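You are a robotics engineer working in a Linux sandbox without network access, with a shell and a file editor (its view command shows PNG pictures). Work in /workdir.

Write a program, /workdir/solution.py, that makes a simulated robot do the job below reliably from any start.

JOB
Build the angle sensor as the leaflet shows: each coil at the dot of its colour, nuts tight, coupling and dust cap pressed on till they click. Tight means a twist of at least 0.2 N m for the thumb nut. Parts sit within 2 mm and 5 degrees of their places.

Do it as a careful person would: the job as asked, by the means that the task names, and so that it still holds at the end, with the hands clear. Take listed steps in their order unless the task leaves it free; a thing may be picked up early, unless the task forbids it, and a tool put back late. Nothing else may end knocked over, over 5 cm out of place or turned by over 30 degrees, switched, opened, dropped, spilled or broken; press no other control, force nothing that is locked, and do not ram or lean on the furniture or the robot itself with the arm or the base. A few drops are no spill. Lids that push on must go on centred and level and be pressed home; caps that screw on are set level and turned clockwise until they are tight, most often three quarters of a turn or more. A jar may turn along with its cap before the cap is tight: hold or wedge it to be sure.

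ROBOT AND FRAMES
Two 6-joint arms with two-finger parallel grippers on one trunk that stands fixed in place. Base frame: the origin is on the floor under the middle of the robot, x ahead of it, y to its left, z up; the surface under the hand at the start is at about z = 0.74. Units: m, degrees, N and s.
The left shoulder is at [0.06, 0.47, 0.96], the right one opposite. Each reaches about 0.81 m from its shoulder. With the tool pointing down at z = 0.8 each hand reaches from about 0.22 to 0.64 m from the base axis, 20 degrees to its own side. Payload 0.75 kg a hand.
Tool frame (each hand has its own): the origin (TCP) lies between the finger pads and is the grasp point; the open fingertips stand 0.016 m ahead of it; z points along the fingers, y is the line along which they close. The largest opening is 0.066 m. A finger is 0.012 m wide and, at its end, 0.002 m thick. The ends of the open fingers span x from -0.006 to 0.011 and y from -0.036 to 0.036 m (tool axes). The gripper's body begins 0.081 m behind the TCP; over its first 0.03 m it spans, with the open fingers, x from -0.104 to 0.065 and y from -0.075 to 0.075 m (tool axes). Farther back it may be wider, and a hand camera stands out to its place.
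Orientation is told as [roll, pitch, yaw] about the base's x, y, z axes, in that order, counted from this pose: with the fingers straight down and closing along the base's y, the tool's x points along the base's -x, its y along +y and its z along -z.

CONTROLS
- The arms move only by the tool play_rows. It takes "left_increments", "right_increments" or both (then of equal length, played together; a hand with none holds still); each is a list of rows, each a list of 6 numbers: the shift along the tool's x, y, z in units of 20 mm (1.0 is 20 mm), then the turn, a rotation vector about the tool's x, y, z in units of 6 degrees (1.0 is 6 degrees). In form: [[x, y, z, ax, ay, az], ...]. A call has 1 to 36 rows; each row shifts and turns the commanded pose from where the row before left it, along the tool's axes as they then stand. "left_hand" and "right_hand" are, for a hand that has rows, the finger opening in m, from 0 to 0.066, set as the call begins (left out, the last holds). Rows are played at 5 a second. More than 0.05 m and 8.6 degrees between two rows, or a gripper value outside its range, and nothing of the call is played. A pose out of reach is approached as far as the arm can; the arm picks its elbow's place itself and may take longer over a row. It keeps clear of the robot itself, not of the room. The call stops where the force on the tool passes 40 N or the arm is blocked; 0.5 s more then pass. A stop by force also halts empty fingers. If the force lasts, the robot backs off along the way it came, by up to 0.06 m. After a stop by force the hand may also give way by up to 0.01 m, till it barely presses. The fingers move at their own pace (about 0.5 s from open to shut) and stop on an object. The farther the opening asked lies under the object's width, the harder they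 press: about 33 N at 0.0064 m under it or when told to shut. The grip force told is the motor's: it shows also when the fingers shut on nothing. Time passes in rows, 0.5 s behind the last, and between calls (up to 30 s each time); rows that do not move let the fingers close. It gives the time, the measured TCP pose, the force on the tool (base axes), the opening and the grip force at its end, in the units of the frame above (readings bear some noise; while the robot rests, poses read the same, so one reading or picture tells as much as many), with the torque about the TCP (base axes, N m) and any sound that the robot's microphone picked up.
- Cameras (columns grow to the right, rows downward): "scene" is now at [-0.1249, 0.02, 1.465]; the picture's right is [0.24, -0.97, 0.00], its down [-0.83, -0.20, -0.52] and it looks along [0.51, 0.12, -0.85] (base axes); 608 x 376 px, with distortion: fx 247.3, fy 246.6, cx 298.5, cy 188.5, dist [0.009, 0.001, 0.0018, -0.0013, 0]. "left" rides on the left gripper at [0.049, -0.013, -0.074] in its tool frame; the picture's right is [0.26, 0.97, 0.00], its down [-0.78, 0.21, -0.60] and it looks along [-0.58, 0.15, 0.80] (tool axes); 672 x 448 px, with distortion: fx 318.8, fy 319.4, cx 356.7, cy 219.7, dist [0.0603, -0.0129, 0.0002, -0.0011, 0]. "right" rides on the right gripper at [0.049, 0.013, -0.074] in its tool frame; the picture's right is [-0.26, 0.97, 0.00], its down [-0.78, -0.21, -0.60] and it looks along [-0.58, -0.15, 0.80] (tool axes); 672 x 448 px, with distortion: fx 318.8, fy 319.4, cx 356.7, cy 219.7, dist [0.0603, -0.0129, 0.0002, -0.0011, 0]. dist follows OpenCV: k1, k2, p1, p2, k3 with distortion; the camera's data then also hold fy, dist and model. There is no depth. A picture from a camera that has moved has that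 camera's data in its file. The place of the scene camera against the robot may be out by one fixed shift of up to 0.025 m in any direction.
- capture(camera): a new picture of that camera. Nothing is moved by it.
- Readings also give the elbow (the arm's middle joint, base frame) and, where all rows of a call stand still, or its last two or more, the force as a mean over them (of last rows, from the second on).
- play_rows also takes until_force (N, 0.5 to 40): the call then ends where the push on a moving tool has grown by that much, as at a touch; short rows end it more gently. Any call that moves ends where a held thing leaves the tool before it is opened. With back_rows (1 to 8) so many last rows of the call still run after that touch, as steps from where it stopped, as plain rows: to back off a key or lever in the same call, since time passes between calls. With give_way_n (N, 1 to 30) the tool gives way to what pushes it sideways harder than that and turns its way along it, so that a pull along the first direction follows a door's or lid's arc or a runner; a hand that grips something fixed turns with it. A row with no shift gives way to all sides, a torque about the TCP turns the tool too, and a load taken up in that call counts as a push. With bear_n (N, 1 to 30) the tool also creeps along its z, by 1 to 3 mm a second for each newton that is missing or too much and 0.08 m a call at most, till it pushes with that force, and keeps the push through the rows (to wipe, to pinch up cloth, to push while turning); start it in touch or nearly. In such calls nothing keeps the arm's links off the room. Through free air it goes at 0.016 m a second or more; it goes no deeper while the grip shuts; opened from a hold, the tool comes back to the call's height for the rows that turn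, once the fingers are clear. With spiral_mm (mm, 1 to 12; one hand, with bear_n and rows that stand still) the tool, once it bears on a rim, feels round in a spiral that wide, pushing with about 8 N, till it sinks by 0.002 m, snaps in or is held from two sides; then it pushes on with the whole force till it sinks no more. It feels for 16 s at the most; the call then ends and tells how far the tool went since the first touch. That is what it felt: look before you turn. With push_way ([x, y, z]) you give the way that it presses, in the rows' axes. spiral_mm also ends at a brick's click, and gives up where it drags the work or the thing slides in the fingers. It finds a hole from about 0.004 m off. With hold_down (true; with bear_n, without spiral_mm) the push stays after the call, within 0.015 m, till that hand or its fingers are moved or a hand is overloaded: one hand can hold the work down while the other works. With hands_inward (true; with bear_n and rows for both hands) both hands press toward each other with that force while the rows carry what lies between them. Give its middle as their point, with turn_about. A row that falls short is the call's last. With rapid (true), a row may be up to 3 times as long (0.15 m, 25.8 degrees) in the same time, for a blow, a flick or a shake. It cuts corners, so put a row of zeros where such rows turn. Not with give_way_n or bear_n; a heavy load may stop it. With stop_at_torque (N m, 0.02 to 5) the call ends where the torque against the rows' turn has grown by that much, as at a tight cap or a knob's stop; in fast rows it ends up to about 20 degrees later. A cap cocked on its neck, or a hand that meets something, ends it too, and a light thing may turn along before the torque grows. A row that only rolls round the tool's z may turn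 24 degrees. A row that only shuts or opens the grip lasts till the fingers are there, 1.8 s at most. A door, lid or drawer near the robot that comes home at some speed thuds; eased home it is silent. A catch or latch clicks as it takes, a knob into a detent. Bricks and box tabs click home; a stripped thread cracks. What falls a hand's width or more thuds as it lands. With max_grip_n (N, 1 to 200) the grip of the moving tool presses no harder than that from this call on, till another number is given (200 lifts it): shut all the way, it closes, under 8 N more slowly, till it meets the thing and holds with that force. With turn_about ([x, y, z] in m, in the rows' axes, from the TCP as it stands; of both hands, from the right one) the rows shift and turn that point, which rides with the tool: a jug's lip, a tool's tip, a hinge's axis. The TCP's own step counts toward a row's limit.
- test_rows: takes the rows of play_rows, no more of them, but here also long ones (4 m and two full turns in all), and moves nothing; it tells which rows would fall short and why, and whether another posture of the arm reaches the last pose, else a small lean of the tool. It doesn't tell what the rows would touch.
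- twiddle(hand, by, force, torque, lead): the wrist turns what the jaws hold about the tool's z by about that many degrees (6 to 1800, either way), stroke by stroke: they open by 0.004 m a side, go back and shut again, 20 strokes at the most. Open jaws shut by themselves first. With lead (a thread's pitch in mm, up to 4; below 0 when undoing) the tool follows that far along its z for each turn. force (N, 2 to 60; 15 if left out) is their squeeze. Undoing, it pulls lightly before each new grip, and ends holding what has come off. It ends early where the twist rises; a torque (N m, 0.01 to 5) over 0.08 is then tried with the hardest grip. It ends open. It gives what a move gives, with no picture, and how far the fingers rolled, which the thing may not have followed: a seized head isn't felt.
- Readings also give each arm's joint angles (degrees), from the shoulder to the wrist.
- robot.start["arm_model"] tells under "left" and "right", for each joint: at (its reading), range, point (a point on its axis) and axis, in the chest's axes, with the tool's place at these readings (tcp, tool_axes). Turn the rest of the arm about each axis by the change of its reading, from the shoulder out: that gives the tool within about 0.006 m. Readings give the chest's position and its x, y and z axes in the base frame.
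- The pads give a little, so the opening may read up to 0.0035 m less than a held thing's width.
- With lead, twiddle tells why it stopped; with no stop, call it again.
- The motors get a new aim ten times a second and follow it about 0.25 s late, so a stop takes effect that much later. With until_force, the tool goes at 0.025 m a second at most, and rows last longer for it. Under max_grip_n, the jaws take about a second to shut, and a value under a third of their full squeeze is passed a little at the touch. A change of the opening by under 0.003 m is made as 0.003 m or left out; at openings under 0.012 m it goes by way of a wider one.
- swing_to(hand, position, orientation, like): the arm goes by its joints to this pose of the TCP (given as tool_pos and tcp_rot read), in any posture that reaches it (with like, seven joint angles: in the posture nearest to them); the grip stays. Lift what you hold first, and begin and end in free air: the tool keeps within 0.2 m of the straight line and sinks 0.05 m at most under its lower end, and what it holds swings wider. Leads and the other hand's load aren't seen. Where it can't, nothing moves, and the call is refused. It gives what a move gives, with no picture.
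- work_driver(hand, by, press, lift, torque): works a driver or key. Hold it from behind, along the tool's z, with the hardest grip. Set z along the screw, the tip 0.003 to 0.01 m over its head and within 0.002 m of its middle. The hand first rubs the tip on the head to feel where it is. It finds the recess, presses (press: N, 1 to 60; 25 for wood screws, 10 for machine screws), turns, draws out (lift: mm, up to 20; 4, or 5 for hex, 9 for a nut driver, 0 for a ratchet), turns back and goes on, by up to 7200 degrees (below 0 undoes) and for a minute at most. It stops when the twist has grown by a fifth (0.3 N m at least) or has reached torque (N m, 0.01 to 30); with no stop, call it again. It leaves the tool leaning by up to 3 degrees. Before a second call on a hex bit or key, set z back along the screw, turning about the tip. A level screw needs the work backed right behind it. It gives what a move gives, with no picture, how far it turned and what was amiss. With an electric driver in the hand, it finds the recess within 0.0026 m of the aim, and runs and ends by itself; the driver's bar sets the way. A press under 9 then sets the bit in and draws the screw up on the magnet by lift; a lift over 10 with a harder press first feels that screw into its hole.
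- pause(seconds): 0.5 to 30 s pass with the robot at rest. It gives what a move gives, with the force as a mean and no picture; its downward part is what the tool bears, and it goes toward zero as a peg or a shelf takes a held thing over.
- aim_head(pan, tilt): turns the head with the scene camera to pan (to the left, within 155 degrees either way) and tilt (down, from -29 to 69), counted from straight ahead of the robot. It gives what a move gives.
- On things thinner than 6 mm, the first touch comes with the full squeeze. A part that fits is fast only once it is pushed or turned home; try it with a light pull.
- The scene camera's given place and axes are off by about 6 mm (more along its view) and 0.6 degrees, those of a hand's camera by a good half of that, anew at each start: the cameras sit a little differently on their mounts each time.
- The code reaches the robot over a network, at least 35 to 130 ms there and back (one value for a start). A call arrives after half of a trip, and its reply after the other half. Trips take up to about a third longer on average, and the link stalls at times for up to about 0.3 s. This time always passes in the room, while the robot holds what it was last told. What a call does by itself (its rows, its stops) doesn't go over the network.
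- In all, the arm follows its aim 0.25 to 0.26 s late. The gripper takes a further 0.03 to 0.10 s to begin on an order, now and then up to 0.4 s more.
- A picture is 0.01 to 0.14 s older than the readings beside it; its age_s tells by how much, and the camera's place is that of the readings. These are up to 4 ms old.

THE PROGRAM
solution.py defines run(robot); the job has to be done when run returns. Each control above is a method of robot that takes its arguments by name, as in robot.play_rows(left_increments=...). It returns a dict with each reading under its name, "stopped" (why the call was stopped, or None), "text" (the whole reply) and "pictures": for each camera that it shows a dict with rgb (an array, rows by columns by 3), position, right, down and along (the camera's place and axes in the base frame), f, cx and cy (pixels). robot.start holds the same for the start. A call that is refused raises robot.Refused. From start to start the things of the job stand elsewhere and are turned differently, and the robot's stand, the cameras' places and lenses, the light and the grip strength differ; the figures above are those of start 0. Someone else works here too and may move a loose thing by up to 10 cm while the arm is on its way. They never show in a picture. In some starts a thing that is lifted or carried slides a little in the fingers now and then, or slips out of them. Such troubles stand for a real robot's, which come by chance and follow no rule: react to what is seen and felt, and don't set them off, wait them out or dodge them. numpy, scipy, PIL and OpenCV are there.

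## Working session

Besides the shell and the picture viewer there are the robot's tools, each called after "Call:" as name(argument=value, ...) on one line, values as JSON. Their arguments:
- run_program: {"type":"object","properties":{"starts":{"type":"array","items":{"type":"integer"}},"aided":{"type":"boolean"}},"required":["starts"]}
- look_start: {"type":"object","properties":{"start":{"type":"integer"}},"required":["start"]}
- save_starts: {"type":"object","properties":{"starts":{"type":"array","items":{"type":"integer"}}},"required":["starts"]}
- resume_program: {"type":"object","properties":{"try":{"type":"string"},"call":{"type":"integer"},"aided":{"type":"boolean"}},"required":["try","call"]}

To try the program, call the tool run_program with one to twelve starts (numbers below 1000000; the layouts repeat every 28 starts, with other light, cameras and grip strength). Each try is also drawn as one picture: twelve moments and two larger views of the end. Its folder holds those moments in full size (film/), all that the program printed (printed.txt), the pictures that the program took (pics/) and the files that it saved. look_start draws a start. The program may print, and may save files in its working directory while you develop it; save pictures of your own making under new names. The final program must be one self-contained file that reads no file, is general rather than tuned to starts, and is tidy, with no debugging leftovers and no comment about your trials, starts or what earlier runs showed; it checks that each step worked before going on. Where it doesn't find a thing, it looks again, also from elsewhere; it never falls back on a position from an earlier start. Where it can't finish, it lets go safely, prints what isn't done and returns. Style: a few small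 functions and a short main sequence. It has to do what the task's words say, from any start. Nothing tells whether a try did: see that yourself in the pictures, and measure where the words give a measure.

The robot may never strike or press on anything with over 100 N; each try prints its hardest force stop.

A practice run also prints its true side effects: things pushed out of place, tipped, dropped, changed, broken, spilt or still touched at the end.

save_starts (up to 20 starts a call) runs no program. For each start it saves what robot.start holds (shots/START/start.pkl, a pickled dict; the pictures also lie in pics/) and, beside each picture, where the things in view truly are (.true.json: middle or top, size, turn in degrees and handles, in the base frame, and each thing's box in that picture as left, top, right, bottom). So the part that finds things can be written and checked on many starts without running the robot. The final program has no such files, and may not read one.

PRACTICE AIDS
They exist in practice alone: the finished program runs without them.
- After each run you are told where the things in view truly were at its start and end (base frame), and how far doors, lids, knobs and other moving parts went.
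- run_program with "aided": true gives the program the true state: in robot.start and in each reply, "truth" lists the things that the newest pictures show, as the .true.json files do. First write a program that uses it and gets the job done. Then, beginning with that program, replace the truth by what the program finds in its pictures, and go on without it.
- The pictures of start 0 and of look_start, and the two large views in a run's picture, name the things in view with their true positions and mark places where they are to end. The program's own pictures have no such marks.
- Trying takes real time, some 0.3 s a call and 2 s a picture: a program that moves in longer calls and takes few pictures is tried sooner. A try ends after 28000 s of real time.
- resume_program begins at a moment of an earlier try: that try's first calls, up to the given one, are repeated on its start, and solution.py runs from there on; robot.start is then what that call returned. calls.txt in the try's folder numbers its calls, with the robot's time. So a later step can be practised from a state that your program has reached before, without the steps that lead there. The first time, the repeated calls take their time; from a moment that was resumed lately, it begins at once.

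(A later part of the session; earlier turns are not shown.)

```bash
cd /workdir && cat src/d_models.py src/e_bench.py src/g_plan.py
```

```text
# ---------------------------------------------------------------- the sensor and its parts (mm)

TABLE, BASE_TOP = 0.74, 0.76
CORES = [polar(40, 30 + 60 * k) for k in range(6)]
DOTS = [polar(60, 30 + 60 * k) for k in range(6)]
RODS = [polar(60, 120 * k) for k in range(3)]
FIXTURE = (81.4, 104.6)
CORNERS = [(1, 1), (-1, 1), (-1, -1), (1, -1)]

BASE = Shape(
    [tube(69.3, -8.5, 0, edges="t"), tube(20.9, 0, 5.8, bore=16.5, edges="ti")]
    + [tube(4.75, 0, 22.5, at, edges="bs") for at in CORES] + [tube(3.53, 22.5, 24.85, at, edges="t") for at in CORES]
    + [tube(2.77, 0, 47, at, edges="s") for at in RODS] + [tube(3, 47, 57.4, at, edges="ts") for at in RODS]
    + [tube(4.32, -8.5, -5.74, (69.94 * a, 93.03 * b), edges="t") for a, b in CORNERS],
    [ring(3.26, 0.1, at) for at in DOTS],
    polygon([(FIXTURE[0] * a, FIXTURE[1] * b) for a, b in CORNERS], -8.5)
    + polygon([(-60.9 + 4.6 * a, 13.14 * b) for a, b in CORNERS], 0.1))

CONNECTOR = (-45, 0)


def dabs(radius, z, colours, at=(0, 0)):
    """Points on a circle (mm) and the colour classes in which they should show."""
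    return np.array([np.add(polar(radius, a), at).tolist() + [z] for a in range(0, 360, 30)]) * MM, colours


class Kind:
    """A sort of part, in mm. The fingertips take it at grip, where it is that wide. Its first dabs mark a patch
    of that radius by which it is spotted. lying is the height of its axis when it lies on its side, and clarity
    how well its edges show at best."""

    def __init__(self, name, count, shape, grip, width, paint, patch, lying=None, keyed=False, flips=False, clarity=1.0):
        self.name, self.count, self.shape, self.paint, self.keyed, self.flips = name, count, shape, paint, keyed, flips
        self.grip, self.width, self.patch, self.lying = np.array(grip) * MM, width * MM, patch * MM, lying and lying * MM
        self.height, self.clarity = float(shape.tubes[:, 3].max()), clarity
        self.long = not keyed and self.height > 2 * self.lying


COIL = Shape([tube(12, 0.1, 1.5, bore=5.3, edges="bj"), tube(11, 1.5, 24.5, bore=5.3, edges=""), tube(11.5, 7.1, 19),
              tube(12, 24.5, 25.9, bore=5.3, edges="ti")])
COILS = {colour: Kind(name + " coil", 2, COIL, (0, 0, 18), 24, [dabs(9, 13, [colour])], 12, lying=12, flips=True)
         for name, colour in (("red", RED), ("yellow", YELLOW), ("blue", BLUE))}
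BEARING = Kind("bearing", 2, Shape([tube(15.85, 0, 10, bore=6, edges="tbsi")], [ring(13.35, 10), ring(8.4, 10)]),
               (0, 0, 7), 32, [dabs(10.9, 10, [DARK, PALE])], 16, lying=16, flips=True)
SHAFT = Kind("magnet shaft", 1, Shape([tube(5.75, 0, 12, edges="bs"), tube(18.9, 12, 32), tube(5.8, 32, 68),
                                       tube(3.9, 68, 77.5, edges="s"), tube(3.1, 77.5, 79, edges="t")]),
             (0, 0, 52), 11.6, [dabs(14, 22, [DARK])], 17, lying=19, clarity=0.8)
SPACER = Kind("spacer", 3, Shape([tube(7.1, 0, 37.9, bore=3.15, edges="tbsij")]), (0, 0, 27), 14,
              [dabs(4, 19, [PALE]), dabs(4.5, 4, [PALE]), dabs(4.5, 34, [PALE])], 7, lying=7, flips=True)
BOARD = Kind("circuit board", 1, Shape([tube(68, 0, 1.9, bore=9.8, edges="ti"), tube(9, 1.9, 15, CONNECTOR), tube(6.8, 15, 26, CONNECTOR)],
                                       [ring(radius, 1.9, at) for at in RODS for radius in (3.25, 6.1)]),
             CONNECTOR + (9,), 18, [dabs(25, 2, [GREEN]), dabs(4, 22, [DARK], CONNECTOR)], 68, keyed=True, clarity=0.9)
PLATE = Kind("end plate", 1, Shape([tube(70, 8, 12, bore=10, edges="tb"), tube(21, 12, 22, bore=17.1, edges="tbsi"),
                                    tube(21, 12, 15, bore=10.1, edges="i")] + [tube(6.5, 0, 8, at, edges="bs") for at in RODS],
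                                   [ring(3.25, 12, at) for at in RODS] + [ring(10.15, 12, CONNECTOR)]),
             (0, 0, 17.5), 42, [dabs(29, 12, [PALE]), dabs(5, 10, [MAT, GREEN, DARK], CONNECTOR)], 70, keyed=True)
NUT = Kind("thumb nut", 3, Shape([tube(7, 0, 5, bore=3.45, edges="bj"), tube(12.9, 5, 13.4, bore=3.45, edges="bs"),
                                  tube(12.7, 13.4, 14, bore=3.45, edges="ti")]),
           (0, 0, 9.5), 26, [dabs(8, 13, [YELLOW])], 13, lying=13)
CAP = Kind("dust cap", 1, Shape([tube(10.4, 0, 13.7)], [ring(7, 0)]), (0, 0, 8), 21, [dabs(6, 7, [DARK])], 10, lying=10.4)
COUPLING = Kind("coupling", 1, Shape([tube(12.05, 0, 15.5)], [ring(4, 0)]), (0, 0, 9), 24, [dabs(7, 8, [ORANGE])], 12, lying=12)
KINDS = [BOARD, PLATE, SHAFT, *COILS.values(), BEARING, SPACER, NUT, COUPLING, CAP]


class Part:
    def __init__(self, kind, place):
        self.kind, self.shape, self.pose = kind, kind.shape, place

    @property
    def middle(self):
        return carry(self.pose, self.shape.middle)


# ---------------------------------------------------------------- the bench: where things are and what is in the way

class Chart:
    """A grid over the table, rows along x and columns along y."""

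    def __init__(self, pitch, x=(0.0, 0.96), y=(-0.72, 0.72)):
        self.pitch, self.corner = pitch, np.array([x[0], y[0]])
        self.xy = np.stack(np.meshgrid(np.arange(*x, pitch), np.arange(*y, pitch), indexing="ij"), -1)

    def points(self, z):
        return np.dstack([self.xy, np.full(self.xy.shape[:2], z)])

    def cells(self, points):
        index = np.clip(np.rint((points[..., :2] - self.corner) / self.pitch), 0, np.array(self.xy.shape[:2]) - 1).astype(int)
        return index[..., 0], index[..., 1]


CHART = Chart(3 * MM)
PLATFORM_EDGE, PLATFORM_TOP = 0.185, 0.836


def disc(diameter):
    """A round kernel for masks on the chart."""
    size = int(diameter / CHART.pitch / 2) * 2 + 1
    return cv2.getStructuringElement(cv2.MORPH_ELLIPSE, (size, size))


def opened(mask, diameter):
    return cv2.morphologyEx(mask.astype(np.uint8), cv2.MORPH_OPEN, disc(diameter)) > 0


def grown(mask, by):
    return cv2.dilate(mask.astype(np.uint8), disc(2 * by)) > 0


def on_fixture(bench, points, margin=0.0):
    return (abs(carry(inv(bench.base), points)[..., :2]) < np.array(FIXTURE) * MM + margin).all(-1)


def footprint(part, margin):
    """The cells of the chart that a part covers."""
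    near = np.linalg.norm(CHART.xy - part.middle[:2], axis=-1) < part.shape.size + margin
    if part.kind.long:
        near[near] = part.shape.gap(carry(inv(part.pose), CHART.points(part.middle[2])[near])) < margin
        near |= np.linalg.norm(CHART.xy - carry(part.pose, part.kind.paint[0][0].mean(0))[:2], axis=-1) < part.kind.patch + margin
    return near


def skyline(bench, covered, least_size):
    """Heights to keep above where something large covers the mat behind the work, as the leaning leaflet does."""
    solid = opened(covered & (CHART.xy[..., 0] > bench.base[0, 3]) & ~on_fixture(bench, CHART.points(TABLE), 0.015), 0.03)
    _, labels = cv2.connectedComponents(solid.astype(np.uint8))
    tall = grown(np.isin(labels, labels[opened(solid, least_size)]), 0.012)
    return TABLE + tall * np.minimum(0.05 + 1.6 * np.cumsum(tall, 0) * CHART.pitch, 0.28)


class Bench:
    def __init__(self, robot):
        self.robot = robot
        self.arms = [Arm(robot, name) for name in SIDES]
        self.base, self.sensor, self.sightings, self.dots = None, BASE, [], np.zeros((len(DOTS), BLUE + 1))
        self.parts, self.fitted, self.doubted, self.grip, self.shaft = [], [], [], None, None
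        self.relief = np.full(CHART.xy.shape[:2], PLATFORM_TOP)
        self.top = self.bare = self.mat = self.dark = None
        self.chance = np.random.default_rng(0)

    def things(self, but=()):
        """Shapes and poses of the sensor as far as it is built, of its shaft while that leans, and of the loose parts."""
        return [(self.sensor, self.base)] + [(p.shape, p.pose) for p in [self.shaft] + self.parts if p and p not in but]

    def headroom(self, place):
        """How far to lift a part from this pose before it can be carried off."""
        top = BASE_TOP + (0.08 if SHAFT in self.fitted else 0.058)
        return top + 0.012 - place[2, 3] if on_fixture(self, place[:3, 3]) else 0.05

    def gap(self, points, but=(), within=0.05):
        """How far sets of points (last but one axis) keep from everything on the bench, up to within."""
        flat = points.reshape(-1, 3)
        gaps = np.minimum(flat[:, 2] - self.relief[CHART.cells(flat)], within)
        low = np.flatnonzero(flat[:, 2] < BASE_TOP + 0.09 + within)
        some = flat[low]
        least, most = some.min(0, initial=9) - within, some.max(0, initial=-9) + within
        for shape, place in self.things(but):
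            middle = carry(place, shape.middle)
            if ((middle + shape.size > least) & (middle - shape.size < most)).all():
                near = low[np.einsum("ij,ij->i", some - middle, some - middle) < (shape.size + within) ** 2]
                gaps[near] = np.minimum(gaps[near], shape.gap(carry(inv(place), flat[near])))
        return gaps.reshape(points.shape[:-1]).min(-1)

    def clearance(self, tools, cloud, but=(), within=0.05):
        """The gap of a cloud of points that rides with the tool, for each of a stack of tool poses."""
        tools = np.asarray(tools)
        points = cloud @ np.swapaxes(tools[:, :3, :3], 1, 2) + tools[:, None, :3, 3]
        return np.concatenate([self.gap(points[k:k + 40], but, within) for k in range(0, len(points), 40)])

    def travel(self, arm, tool, **options):
        """Takes the tool to a pose in free air, arching over what lies between."""
        start, end = arm.goal, joints_for(arm.side, tool)
        cloud = gripper_points(arm.side, options.get("opening", arm.width))[::2]
        if self.grip and self.grip.arm is arm:
            cloud = np.vstack([cloud, self.grip.on_tool(self.grip.part.shape.points[::3])])
        best = None
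        for arch in np.array([0, 4, 8, 14, 22, 32]) * DEG:
            def at(t):
                return tool_pose(arm.side, start + t * (end - start) - [0, arch * np.sin(np.pi * t), 0, 0, 0, 0])
            probes = [at(t) for t in np.linspace(0, 1, 25)]
            gaps = self.clearance(probes, cloud)
            merit = min((gaps - min(gaps[0], gaps[-1], 0.03)).min(), -0.003) - 0.001 * arch
            if best is None or merit > best[0]:
                steps = abs(np.array([step_between(a, b) for a, b in zip(probes, probes[1:])]))
                count = max(np.linalg.norm(steps[:, :3], axis=1).sum() / 0.032, np.linalg.norm(steps[:, 3:], axis=1).sum() / (6 * DEG))
                t = np.linspace(0, 1, int(count) + 2)[1:]
                best = merit, [at(k) for k in t - 0.04 * np.sin(2 * np.pi * t)]
            if merit > -0.004:
                break
        arm.glide(best[1], **options)

    def park(self, arm):
        if np.linalg.norm(arm.tool[:3, 3] - parked(arm)[:3, 3]) > 0.03:
            self.travel(arm, parked(arm))

    def make_way(self, arm):
        for other in self.arms:
            if other is not arm:
                self.park(other)


def parked(arm):
    return pose([0.28, -0.46 * arm.side, 1.02], DOWN)


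def tool_axes(heading, tilt, roll=0.0):
    """Tool axes with the fingers leaning from straight down toward a heading."""
    angles = np.stack(np.broadcast_arrays(heading, -np.asarray(tilt), roll), -1)
    return Rotation.from_euler("ZYZ", angles.reshape(-1, 3)).as_matrix() @ DOWN


def stack(places, axes):
    out = np.tile(np.eye(4), (len(axes), 1, 1))
    out[:, :3, :3], out[:, :3, 3] = axes, places
    return out


def heading_to(arm, point):
    way = np.asarray(point)[..., :2] - shoulder(arm.side)[:2]
    return np.arctan2(way[..., 1], way[..., 0])


def viewpoints(bench, arm, target, distances, rolls=(0,), margin=0.03):
    """Safe tool poses from which the hand camera has the target in the clear part of its picture."""
    grid = np.meshgrid(np.arange(-75, 76, 25) * DEG, np.arange(-20, 51, 10) * DEG, np.array(rolls) * DEG, distances)
    swerve, tilt, roll, distance = (g.ravel() for g in grid)
    axes = tool_axes(heading_to(arm, target) + swerve, tilt, roll)
    ahead = carry(arm.mount, np.outer(distance, unit(np.array([0, -0.29, 1]))))
    tools = stack(target - (axes @ ahead[..., None])[..., 0], axes)
    tools = tools[arm.room(tools) > 2 * DEG]
    return tools[bench.clearance(tools, gripper_points(arm.side, OPEN)[::3]) > margin] if len(tools) else tools


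# ---------------------------------------------------------------- finding the base and calibrating the arms

def find_fixture(view):
    """A rough pose of the base, from the blue plate that shows round it, and how well that fits."""
    pixels = view.pixels(CHART.points(BASE_TOP - 5 * MM))
    red, green, blue = np.moveaxis(view.sample(view.rgb, pixels) + 12.0, -1, 0)
    blueness = np.clip(np.log(blue / np.maximum(red, green)) / 0.1 - 1, -1, 1)
    blueness *= view.shows(pixels)
    offsets = np.stack(np.mgrid[-50:51, -50:51], -1) * CHART.pitch / MM
    best = (-np.inf,)
    for yaw in np.arange(-90, 90, 4) * DEG:
        beyond = (abs(offsets @ rot_z(yaw)[:2, :2]) - FIXTURE).max(-1)
        blue_part = (beyond < 0) & (np.linalg.norm(offsets, axis=-1) > 70)
        rest = (beyond < 18) & ~blue_part
        match = cv2.filter2D(blueness.astype(np.float32), -1, (blue_part / blue_part.sum() - rest / rest.sum()) / 2)
        cell = np.unravel_index(match.argmax(), match.shape)
        best = max(best, (match[cell], yaw, cell))
    return pose(np.r_[CHART.xy[best[2]], BASE_TOP], rot_z(best[1])), best[0]


def sight_base(bench, arm):
    """Looks at the base with a camera whose pose is still uncertain and notes what it sees."""
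    view = arm.look()
    rough, _ = find_fixture(view)
    guesses = [rough @ pose(axes=rot_z(a * DEG)) for a in (0, -4, 4, 180, 176, 184)]
    if any(s[0] is arm for s in bench.sightings):
        guesses = [bench.base] + guesses
    best = None
    for guess in guesses:
        fit = search_shape(view, BASE, guess, spread_of(12, 4, lever=guess[:3, 3] - view.camera[:3, 3]), reach=22, count=2,
                           reaches=(8, 6, 4, 3, 3, 2, 2, 1.5))
        if best is None or fit.score > best.score:
            best = fit
        if best.score > 0.55 and bench.sightings:
            break
    log("base", view, arm, fit=best)
    if best.score > 0.36 and best.count > 250:
        noise = np.linalg.inv(best.information) + spread_of(0.2, 0.05)
        bench.sightings.append((arm, view.read_joints, inv(view.camera) @ best.pose, np.linalg.cholesky(np.linalg.inv(noise)).T))
        if len(bench.sightings) == 1:
            bench.base = best.pose
        colours = view.colours(carry(best.pose, np.c_[DOTS, np.zeros(len(DOTS))] * MM))
        bench.dots += colours[:, None] == np.arange(BLUE + 1)
        calibrate(bench)


def calibrate(bench):
    """Finds the base's pose, the joints' offsets and the cameras' mounts that explain all sightings."""
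    sigma = np.tile(np.r_[np.array([1, 1, 1, 2.5, 2.5, 3]) * DEG, [2.2 * MM] * 3, [0.35 * DEG] * 3], 2)
    first = pose(np.r_[bench.base[:2, 3], BASE_TOP], rot_z(yaw_of(bench.base)))

    def adopt(x):
        bench.base = nudged(first, np.array([x[0], x[1], 0, 0, 0, x[2]]) * 0.01)
        for arm, values in zip(bench.arms, (x[3:] * sigma).reshape(2, 12)):
            arm.goal = arm.goal + values[:6] - arm.offsets
            arm.offsets, arm.mount = values[:6], nudged(arm.nominal_mount, values[6:])

    def misfit(x):
        adopt(x)
        return np.concatenate([x[3:]] + [
            weight @ step_between(bench.base, tool_pose(arm.side, joints + arm.offsets) @ arm.mount @ seen)
            for arm, joints, seen, weight in bench.sightings])

    now = np.concatenate([np.r_[arm.offsets, step_between(arm.nominal_mount, arm.mount)] for arm in bench.arms])
    adopt(least_squares(misfit, np.r_[0, 0, 0, now / sigma], loss="soft_l1", f_scale=2, max_nfev=25).x)


def overview(bench):
    """Finds the base roughly with the head camera, and what stands tall behind it."""
    found = []
    for pan, tilt in ((0, 50), (0, 40), (25, 50), (-25, 50)):
        bench.robot.aim_head(pan=pan, tilt=tilt)
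        picture = bench.robot.capture(camera="scene")["pictures"]["scene"]
        view = View(picture, camera_pose(picture))
        found.append(find_fixture(view) + (view,))
        log("scene", view, None, found=found[-1][:2])
        if found[-1][1] > 0.45:
            break
    bench.base, _, view = max(found, key=lambda f: f[1])
    bench.relief = np.maximum(PLATFORM_TOP, skyline(bench, view.colours(CHART.points(TABLE)) != MAT, 0.17))
    return view


def calibrate_arm(bench, arm):
    """Sights the base from postures that differ as much as they can."""
    tools = viewpoints(bench, arm, bench.base[:3, 3], (0.22, 0.27, 0.33, 0.39), (-140, -90, -45, 0, 45, 90, 140), 0.045)
    eyes = (tools @ arm.mount)[:, :3, 3] - bench.base[:3, 3]
    quality = unit(eyes)[:, 2] / np.linalg.norm(eyes, axis=1)
    joints = joints_for(arm.side, tools) * [3, 2, 2, 1.5, 1.5, 0.7]
    chosen = [np.argmax(quality * (1 - 0.3 * abs(joints[:, 5])))]
    while len(chosen) < 9:
        apart = np.linalg.norm(joints[:, None] - joints[chosen], axis=-1).min(1)
        chosen.append(np.argmax(apart * quality ** 2))
    for index in chosen[:1] + sorted(chosen[1:], key=lambda k: joints[k, 5]):
        bench.travel(arm, tools[index])
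        sight_base(bench, arm)
    bench.park(arm)


def find_base(bench):
    """Finds the base and calibrates both arms on it; returns the head camera's view, set right by the base."""
    for arm in bench.arms:
        arm.swing(parked(arm))
    view = overview(bench)
    rough = bench.base
    for arm in sorted(bench.arms, key=lambda a: np.linalg.norm(shoulder(a.side) - rough[:3, 3])):
        calibrate_arm(bench, arm)
    view.camera = shifted(view.camera, bench.base[:3, 3] - rough[:3, 3])
    bench.relief = np.maximum(PLATFORM_TOP, skyline(bench, view.colours(CHART.points(TABLE)) != MAT, 0.17))
    return view


# ---------------------------------------------------------------- choosing grasps

TILTS = np.r_[-165:-60:15, -60:60:5, 60:181:15] * DEG
HEADINGS = np.arange(0, 360, 7.5) * DEG
SLACK, LIFT = 4 * MM, 0.05
REGRASP, AWKWARD = 2.5, 12.0
ANCHORS = [(0.28, 0), (0.38, 0)] + [(x, way * y) for way in (1, -1) for x, y in ((0.33, 0.14), (0.33, 0.33), (0.47, 0.25))]
Move = namedtuple("Move", "part arm hold place")


def backed(tools, distance):
    """The tool drawn back half along its fingers and half upward."""
    out = np.array(tools)
    out[..., :3, 3] += distance * unit(UP - out[..., :3, 2])
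    return out


def lifted(tools, height):
    out = np.array(tools)
    out[..., 2, 3] += height
    return out


@functools.cache
def holds(kind):
    """Tool poses in the part's frame, by tilt and heading, and which of them keep the hand off the rest of the part."""
    tilt, heading = (g.ravel() for g in np.meshgrid(TILTS, HEADINGS, indexing="ij"))
    axes = tool_axes(heading, tilt)
    lean = np.clip(tilt / (40 * DEG), -1, 1) * (abs(tilt) < 61 * DEG) * (not kind.long)
    pinch = np.c_[4 + 2 * lean, 0 * lean, 12.8 - 0.5 * abs(lean)] * MM
    tools = stack(kind.grip - (axes @ pinch[..., None])[..., 0], axes).reshape(len(TILTS), -1, 4, 4)
    cloud = gripper_points(1, kind.width + 2 * SLACK)
    return tools, np.array([kind.shape.gap(carry(tool, cloud)).min() > MM for tool in tools[:, 0]])


def gap_cost(gap):
    return np.exp(np.minimum((2 - gap / MM) / 1.5, 6))


def reach_costs(arm, tools, lift, weight):
    """How awkward tool poses are for the joints, and how far they lean."""
    costs = np.full(tools.shape[:-2], np.inf)
    steep = tools[..., 2, 2] < -0.49
    if steep.any():
        some = tools[steep]
        room = np.min([arm.room(way) for way in (lifted(some, -2 * MM), backed(some, 0.05), lifted(some, lift))], 0)
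        lean = 1 + some[:, 2, 2]
        costs[steep] = np.where(room > 0, np.exp(-abs(room) / (2.5 * DEG)) + weight * lean * (1 + 3 * lean), np.inf)
    return costs


def crowding(bench, arm, part, tools, lift):
    """How near the open hand comes to other things in these poses, on its way there and lifted from there."""
    near, wide = (gripper_points(arm.side, opening) for opening in (part.kind.width + 2 * SLACK, OPEN))
    ways = [(tools, near), (backed(tools, 0.02), near[::2]), (backed(tools, 0.05), wide[::3]),
            (lifted(tools, lift / 2), near[::3]), (lifted(tools, lift), near[::5])]
    return gap_cost(np.min([bench.clearance(way, cloud, [part], 0.01) for way, cloud in ways], 0))


def hand_costs(bench, arm, part, tools, lift):
    costs = reach_costs(arm, tools, lift, 2)
    good = np.isfinite(costs)
    if good.any():
        costs[good] += crowding(bench, arm, part, tools[good], lift)
    return costs


class Station:
    """A pose in which a part is taken up or put down, and what each hold of each arm costs there.
    At first only the table is allowed for. The hand must be able to swing round the part by arc."""

    def __init__(self, bench, part, place, lift=LIFT, weight=2, arc=0.0):
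        options, free = holds(part.kind)
        self.part, self.place, self.lift, self.arc, self.tools = part, place, lift, arc, place @ options
        self.reach = np.array([reach_costs(arm, self.tools, lift, weight) for arm in bench.arms])
        self.reach[:, ~free] = np.inf
        good = np.isfinite(self.reach).any(0)
        cloud = gripper_points(1, part.kind.width + 2 * SLACK)
        self.costs, self.checked = self.reach.copy(), [False, False]
        self.costs[:, good] += gap_cost((self.tools[good, 2, :3] @ cloud.T).min(1, initial=1) + self.tools[good, 2, 3] - TABLE)
        self.sum_up()

    def check(self, bench, index):
        good = self.costs[index] < AWKWARD
        if good.any():
            self.costs[index][good] = self.reach[index][good] + crowding(bench, bench.arms[index], self.part, self.tools[good], self.lift)
        self.checked[index] = True
        self.sum_up()

    def sum_up(self):
        """A round part can be put down with any heading, so that only the tilt of a hold counts for it."""
        costs = maximum_filter1d(np.where(self.costs < AWKWARD, self.costs, 1e3), 1 + int(self.arc / HEADINGS[1]), mode="wrap")
        costs = costs + 0.3 * (TILTS < 0)[:, None]
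        self.summary = (costs if self.part.kind.keyed else costs.min(2, keepdims=True)).astype(np.float32)


def stances(part):
    """The poses that the part may be taken to have."""
    over = part.pose @ pose([0, 0, part.kind.height], rot_y(np.pi))
    return [place for place in [part.pose] + [over] * part.kind.flips if place[2, 2] > -0.5 or not part.kind.flips]


def free_spots(bench, part):
    """Places on the bare mat with room for the part and the fingers."""
    free = bench.bare & bench.top
    for other in bench.parts:
        if other is not part:
            free &= ~footprint(other, 0.004)
    room = cv2.distanceTransform(free.astype(np.uint8), cv2.DIST_L2, 5) * CHART.pitch
    spots = []
    for anchor in ANCHORS:
        merit = np.minimum(room, part.shape.size + 0.025) - 0.12 * np.linalg.norm(CHART.xy - anchor, axis=-1)
        cell = np.unravel_index(np.where(room > part.shape.size + 0.004, merit, -1).argmax(), room.shape)
        if room[cell] > part.shape.size + 0.004 and all(np.linalg.norm(CHART.xy[cell] - spot) > 0.03 for spot in spots):
            spots.append(CHART.xy[cell])
    return spots


def rests(bench, part, lying):
    """Poses in which the part can be set down on the mat: upright, and on its side if asked for."""
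    kind, yaws = part.kind, np.arange(0, 360, 30) * DEG
    ways = [pose(axes=rot_z(yaw)) for yaw in (yaws if kind.keyed else yaws[:1])]
    if lying and not kind.keyed:
        ways += [pose(kind.lying * UP, rot_z(yaw) @ rot_y(np.pi / 2)) @ pose(-kind.shape.middle) for yaw in yaws]
    return [shifted(way, np.r_[spot, TABLE]) for spot in free_spots(bench, part) for way in ways]


def easiest_route(bench, goal, starts, between, regrasp):
    """The cost of the easiest way from any start to the goal, and its first move."""
    stations = [goal] + starts + between
    while True:
        costs = np.array([station.summary.ravel() for station in stations])
        links = np.array([(costs + row).min(1) for row in costs]) + regrasp
        links[1:1 + len(starts)] = 1e4
        total, onward = dijkstra(links, indices=0, return_predecessors=True)
        path = [1 + np.argmin(total[1:1 + len(starts)])]
        if total[path[0]] > 500:
            return np.inf, None
        while path[-1]:
            path.append(onward[path[-1]])
        legs = [(stations[a], stations[b], np.unravel_index((costs[a] + costs[b]).argmin(), goal.summary.shape))
                for a, b in zip(path, path[1:])]
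        unchecked = [(station, way[0]) for a, b, way in legs for station in (a, b) if not station.checked[way[0]]]
        if not unchecked:
            break
        unchecked[0][0].check(bench, unchecked[0][1])
    start, end, (arm, tilt, heading) = legs[0]
    if not start.part.kind.keyed:
        heading = start.costs[arm, tilt].argmin()
    note("route", start.part.kind.name, len(legs), bench.arms[arm].name, total[path[0]] - regrasp, TILTS[tilt] / DEG, start.costs[arm, tilt, heading], end.summary[arm, tilt].min())
    return total[path[0]] - regrasp, (start, arm, inv(start.place) @ start.tools[tilt, heading], None if end is goal else end.place)


def plan(bench, parts, goal, regrasp):
    """The next move that brings one of these parts nearer the goal; its place is None if it leads to the goal."""
    starts = [Station(bench, part, place, bench.headroom(part.pose)) for part in parts for place in stances(part)]
    cost, first = easiest_route(bench, goal, starts, [], regrasp)
    if cost > regrasp + 1:
        lying = any(start.place[2, 2] < 0.7 for start in starts)
        between = [Station(bench, parts[0], place) for place in rests(bench, parts[0], lying)]
        cost, first = easiest_route(bench, goal, starts, between, regrasp)
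    if first is None:
        return None
    start, arm, hold, place = first
    start.part.pose = start.place
    return Move(start.part, bench.arms[arm], hold, place)


def turns_about(bench, grip, place, lift):
    """The place turned about the part's axis in even steps, and what it costs to bring the held part to each."""
    yaws = np.arange(0, 360, 360 if grip.part.kind.keyed else 4) * DEG
    places = np.array([place @ pose(axes=rot_z(yaw)) for yaw in yaws])
    return places, hand_costs(bench, grip.arm, grip.part, places @ grip.hold, lift)
```

```bash
cd /workdir && cat exp/lib.py exp/full.py mk.sh nt.sh t43.py t44.py; ls runs | tail -20
```

```text
import pickle, time, sys
DEBUG=[];CALLS=[];LINES=[];STATE=dict(robot=None,t0=time.process_time())
def log(tag,view,arm,**k):
    if not any(d.get('id')==id(view) and d['n']==STATE['robot'].n for d in DEBUG[-3:]):
        k['pic']=dict(rgb=cv2.imencode('.jpg',view.rgb,[cv2.IMWRITE_JPEG_QUALITY,98,cv2.IMWRITE_JPEG_SAMPLING_FACTOR,cv2.IMWRITE_JPEG_SAMPLING_FACTOR_444])[1],f=view.matrix[0,0],fy=view.matrix[1,1],cx=view.matrix[0,2],cy=view.matrix[1,2],dist=view.dist)
        k['free']=cv2.imencode('.png',view.free)[1]
    if k.get('fit') is not None: k['fit']=tuple(k['fit'])
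    b=STATE['robot'].bench
    DEBUG.append(dict(k,tag=tag,id=id(view),n=STATE['robot'].n,camera=view.camera,read=getattr(view,'read_joints',None),h=arm and arm.name,w=arm and arm.width,fitted=len(b.fitted)))
def dump(bench,name='log.pkl'):
    pickle.dump(dict(calls=CALLS,log=DEBUG,base=bench.base,arms={a.name:dict(offsets=a.offsets,mount=a.mount,nominal=a.nominal_mount) for a in bench.arms}),open(name,'wb'))
def note(*a):
    r=STATE['robot']
    line=' '.join(str(np.round(x,1).tolist() if isinstance(x,np.ndarray) else round(float(x),2) if isinstance(x,float) else x) for x in a).replace(', ',',')
    open('notes.txt','a').write('%d %s\n'%(r.n if r else 0,line))
UNITS=np.array([MM,MM,MM,DEG,DEG,DEG])
def note_fit(tag,fit,a,b): note(tag,float(fit.score),fit.count,step_between(a,b)/UNITS)
def note_part(part,score): note('found',part.kind.name,float(score),part.middle/MM,int(np.arccos(np.clip(part.pose[2,2],-1,1))/DEG))
def note_peck(f,count,got,gate): note(' peck',count,np.r_[got[:2]@f.sight[:2],got[:2]@np.cross(UP,f.sight)[:2]]/MM,round(got[2]/DEG,1),'dz',round((f.height()-gate)/MM,1))
def last_truth():
    t=[c['reply'].get('truth') for c in CALLS[-2:] if c['reply'].get('truth')]
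    return t[-1] if t else []
TNAME={'circuit board':'round circuit board','bearing':'ball bearing','coupling':'shaft coupling'}
def true_of(bench,part,base):
    T=last_truth();h=[t for t in T if 'housing' in t['name']];name='coil' if 'coil' in part.kind.name else TNAME.get(part.kind.name,part.kind.name)
    if h: STATE['housing']=np.array(h[0]['centre'])-[0,0,.025]
    if 'housing' not in STATE: return None
    mine=part.middle-base[:3,3];c=[(np.array(t['centre'])-STATE['housing']-mine,t) for t in T if t['name']==name]
    return min(c,key=lambda c:np.linalg.norm(c[0])) if c else None
def note_truth(bench,grip,base):
    c=true_of(bench,grip.part,base)
    if c: note('  true-mine',c[0]/MM,'tilt',c[1].get('tilt'),round(float(np.arccos(min(1,abs(grip.part.pose[2,2])))/DEG),1))
def note_seated(bench,part,seated,free,home):
    c=true_of(bench,Part(part.kind,home),bench.base)
    note('SEATED?',float(seated.score),seated.count,step_between(home,seated.pose)/UNITS,'free',float(free.score),free.count,step_between(home,free.pose)/UNITS,'true',c and c[0]/MM,c and c[1].get('tilt'))
def note_stroke(f,done,stopped):
    r=CALLS[-1]['reply'];note(' stroke',round(done/DEG),f.miss()[0]/MM,'tq',r[f.arm.name+'_wrist_torque'][2],np.array(r[f.arm.name+'_ft_force']),'STOP' if stopped else '')
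class Rec:
    def __init__(s,robot,n=0): s.robot,s.start,s.Refused,s.n,s.bench,s.clock=robot,robot.start,robot.Refused,n,None,0;STATE['robot']=s
    def __getattr__(s,name):
        def call(**k):
            r=getattr(s.robot,name)(**k);s.n+=1;s.clock=r.get('clock') or s.clock
            CALLS.append(dict(n=s.n,name=name,args={a:b for a,b in k.items() if 'increments' not in a},reply={a:b for a,b in r.items() if a not in('pictures','text')}))
            return r
        return call
def _flat(o,memo):
    if isinstance(o,Rec): return ('@robot',)
    if isinstance(o,Kind): return ('@kind',o.name)
    if isinstance(o,View): return None
    if isinstance(o,dict): return {k:_flat(v,memo) for k,v in o.items() if k!='pictures'}
    if isinstance(o,tuple) and hasattr(o,'_fields'): return ('@nt',type(o).__name__,[_flat(v,memo) for v in o])
    if isinstance(o,(list,tuple)): return type(o)(_flat(v,memo) for v in o)
    if type(o).__name__ in globals() and type(o) is globals()[type(o).__name__] and hasattr(o,'__dict__') and type(o).__module__==Part.__module__:
        if id(o) in memo: return ('@ref',id(o))
        memo[id(o)]=1;return ('@obj',type(o).__name__,id(o),_flat(o.__dict__,memo))
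    return o
def _unflat(o,memo,robot):
    if isinstance(o,tuple) and o and isinstance(o[0],str) and o[0][:1]=='@':
        if o[0]=='@robot': return robot
        if o[0]=='@kind': return {k.name:k for k in KINDS}[o[1]]
        if o[0]=='@nt': return globals()[o[1]](*[_unflat(v,memo,robot) for v in o[2]])
        if o[0]=='@ref': return memo[o[1]]
        c=globals()[o[1]];x=memo[o[2]]=c.__new__(c);x.__dict__.update(_unflat(o[3],memo,robot));return x
    if isinstance(o,dict): return {k:_unflat(v,memo,robot) for k,v in o.items()}
    if isinstance(o,(list,tuple)): return type(o)(_unflat(v,memo,robot) for v in o)
    return o
import gzip
def checkpoint(bench):
    r=bench.robot;pickle.dump(_flat(bench,{}),gzip.open(f'ck{r.n}.pkl','wb',1))
def restore(robot,run,n):
    r=Rec(robot,n);b=r.bench=_unflat(pickle.load(gzip.open(f'/workdir/runs/{run}/ck{n}.pkl','rb')),{},r)
    for a in b.arms: a.lens=View(pickle.load(open('/workdir/shots/0/start.pkl','rb'))['pictures'][a.name],a.mount);w=a.width;a.width=OPEN;a.mask_fingers(a.lens);a.width=w
    for p in b.parts+[b.shaft]:
        if p: p.shape=p.kind.shape
    return b
def recorded(robot):
    r=Rec(robot);r.bench=Bench(r);return r.bench
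_print=print
def print(*a):
    note('!!',*a);STATE['said']=STATE.get('said',0)+1
    if STATE['said']<7: _print(STATE['robot'].n,len(STATE['robot'].bench.fitted),*a)
def build(bench,upto=99):
    try:
        for k,seat in enumerate(seats(bench)[:upto]):
            if k<len(bench.fitted): continue
            checkpoint(bench);note('=====',k,seat.kind.name,'t',round(bench.robot.clock),'cpu',round(time.process_time()-STATE['t0']))
            if not install(bench,seat): _print('FAILED',k,seat.kind.name);break
        checkpoint(bench)
        for a in bench.arms: bench.park(a)
    finally: dump(bench);_print('fitted',len(bench.fitted),'cpu',round(time.process_time()-STATE['t0']))
def run(robot):
    bench=recorded(robot)
    try: first_search(bench,find_base(bench))
    finally: dump(bench)
    build(bench)
#!/bin/bash
cd /workdir; cat src/*.py exp/lib.py $(for f in "$@"; do echo exp/$f.py; done) > solution.py; python -c "import ast;ast.parse(open('solution.py').read())"
#!/bin/bash
# nt.sh run from to
awk -v a=${2:-0} -v b=${3:-99999} '$1>=a && $1<=b' /workdir/runs/$1/notes.txt | cut -c1-${W:-170}
from dev import *
D=load('runs/'+sys.argv[1]);h=sys.argv[2];a=D['arms'][h];side=SIDES[h];pt=np.array([.004,0,.0128])
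for c in D['calls']:
    if int(sys.argv[3])<=c['n']<=int(sys.argv[4]) and h+'_tool_pos' in c['reply']:
        r=c['reply'];R=pose(r[h+'_tool_pos'],Rotation.from_euler('xyz',r[h+'_tcp_rot'],degrees=True).as_matrix()@DOWN);q=joints_for(side,R);T=inv(D['base'])@tool_pose(side,q+a['offsets'])
        print(c['n'],c['name'][:4],(carry(T,pt)/MM).round(1),'q',(q/DEG).round(1),'w%.1f'%(r[h+'_width']/MM),np.round(r[h+'_ft_force']),r[h+'_wrist_torque'][2],{k:v for k,v in c['args'].items()} or '',(r['stopped'] or '')[:40])
from dev import *
rows=[]
for n in (0,6,22):
    for name,q0,rec in pickle.load(open(f'runs/037_start{n}/fr.pkl','rb')):
        side=SIDES[name];c,q,j=rec.transpose(1,0,2);s=sag(side,q0);ims=[]
        e=(c-j+s)/DEG
        up=e[-3:].mean(0);dn=e[22:25].mean(0)
        print(n,name,int(q0[2]/DEG+.5),'f',((up-dn)/2).round(2),'bias',(-(up+dn)/2).round(2))
        if n!=22 and name=='left':
          for k in range(6):
            im=np.full((200,200,3),255,np.uint8);a=np.array([.6,1.6,1.6,.4,.5,.6])[k]*1.2
            for y,col in ((j,(0,0,255)),(q,(255,0,0))):
                P=np.c_[(c[:,k]-q0[k])/DEG/a*100+100,100-(y[:,k]-s[k]-q0[k])/DEG/a*100].astype(np.int32);cv2.polylines(im,[P],False,col,1)
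                for p in P: cv2.circle(im,tuple(map(int,p)),1,col,-1)
            cv2.line(im,(0,200),(200,0),(200,200,200));ims.append(im)
          rows+=ims
mont(rows,6)
033_start0
034_start0
035_start29
035_start30
035_start32
035_start37
035_start38
035_start41
035_start42
035_start45
035_start47
035_start51
035_start54
035_start55
036_start0
036_start22
036_start6
037_start0
037_start22
037_start6
```

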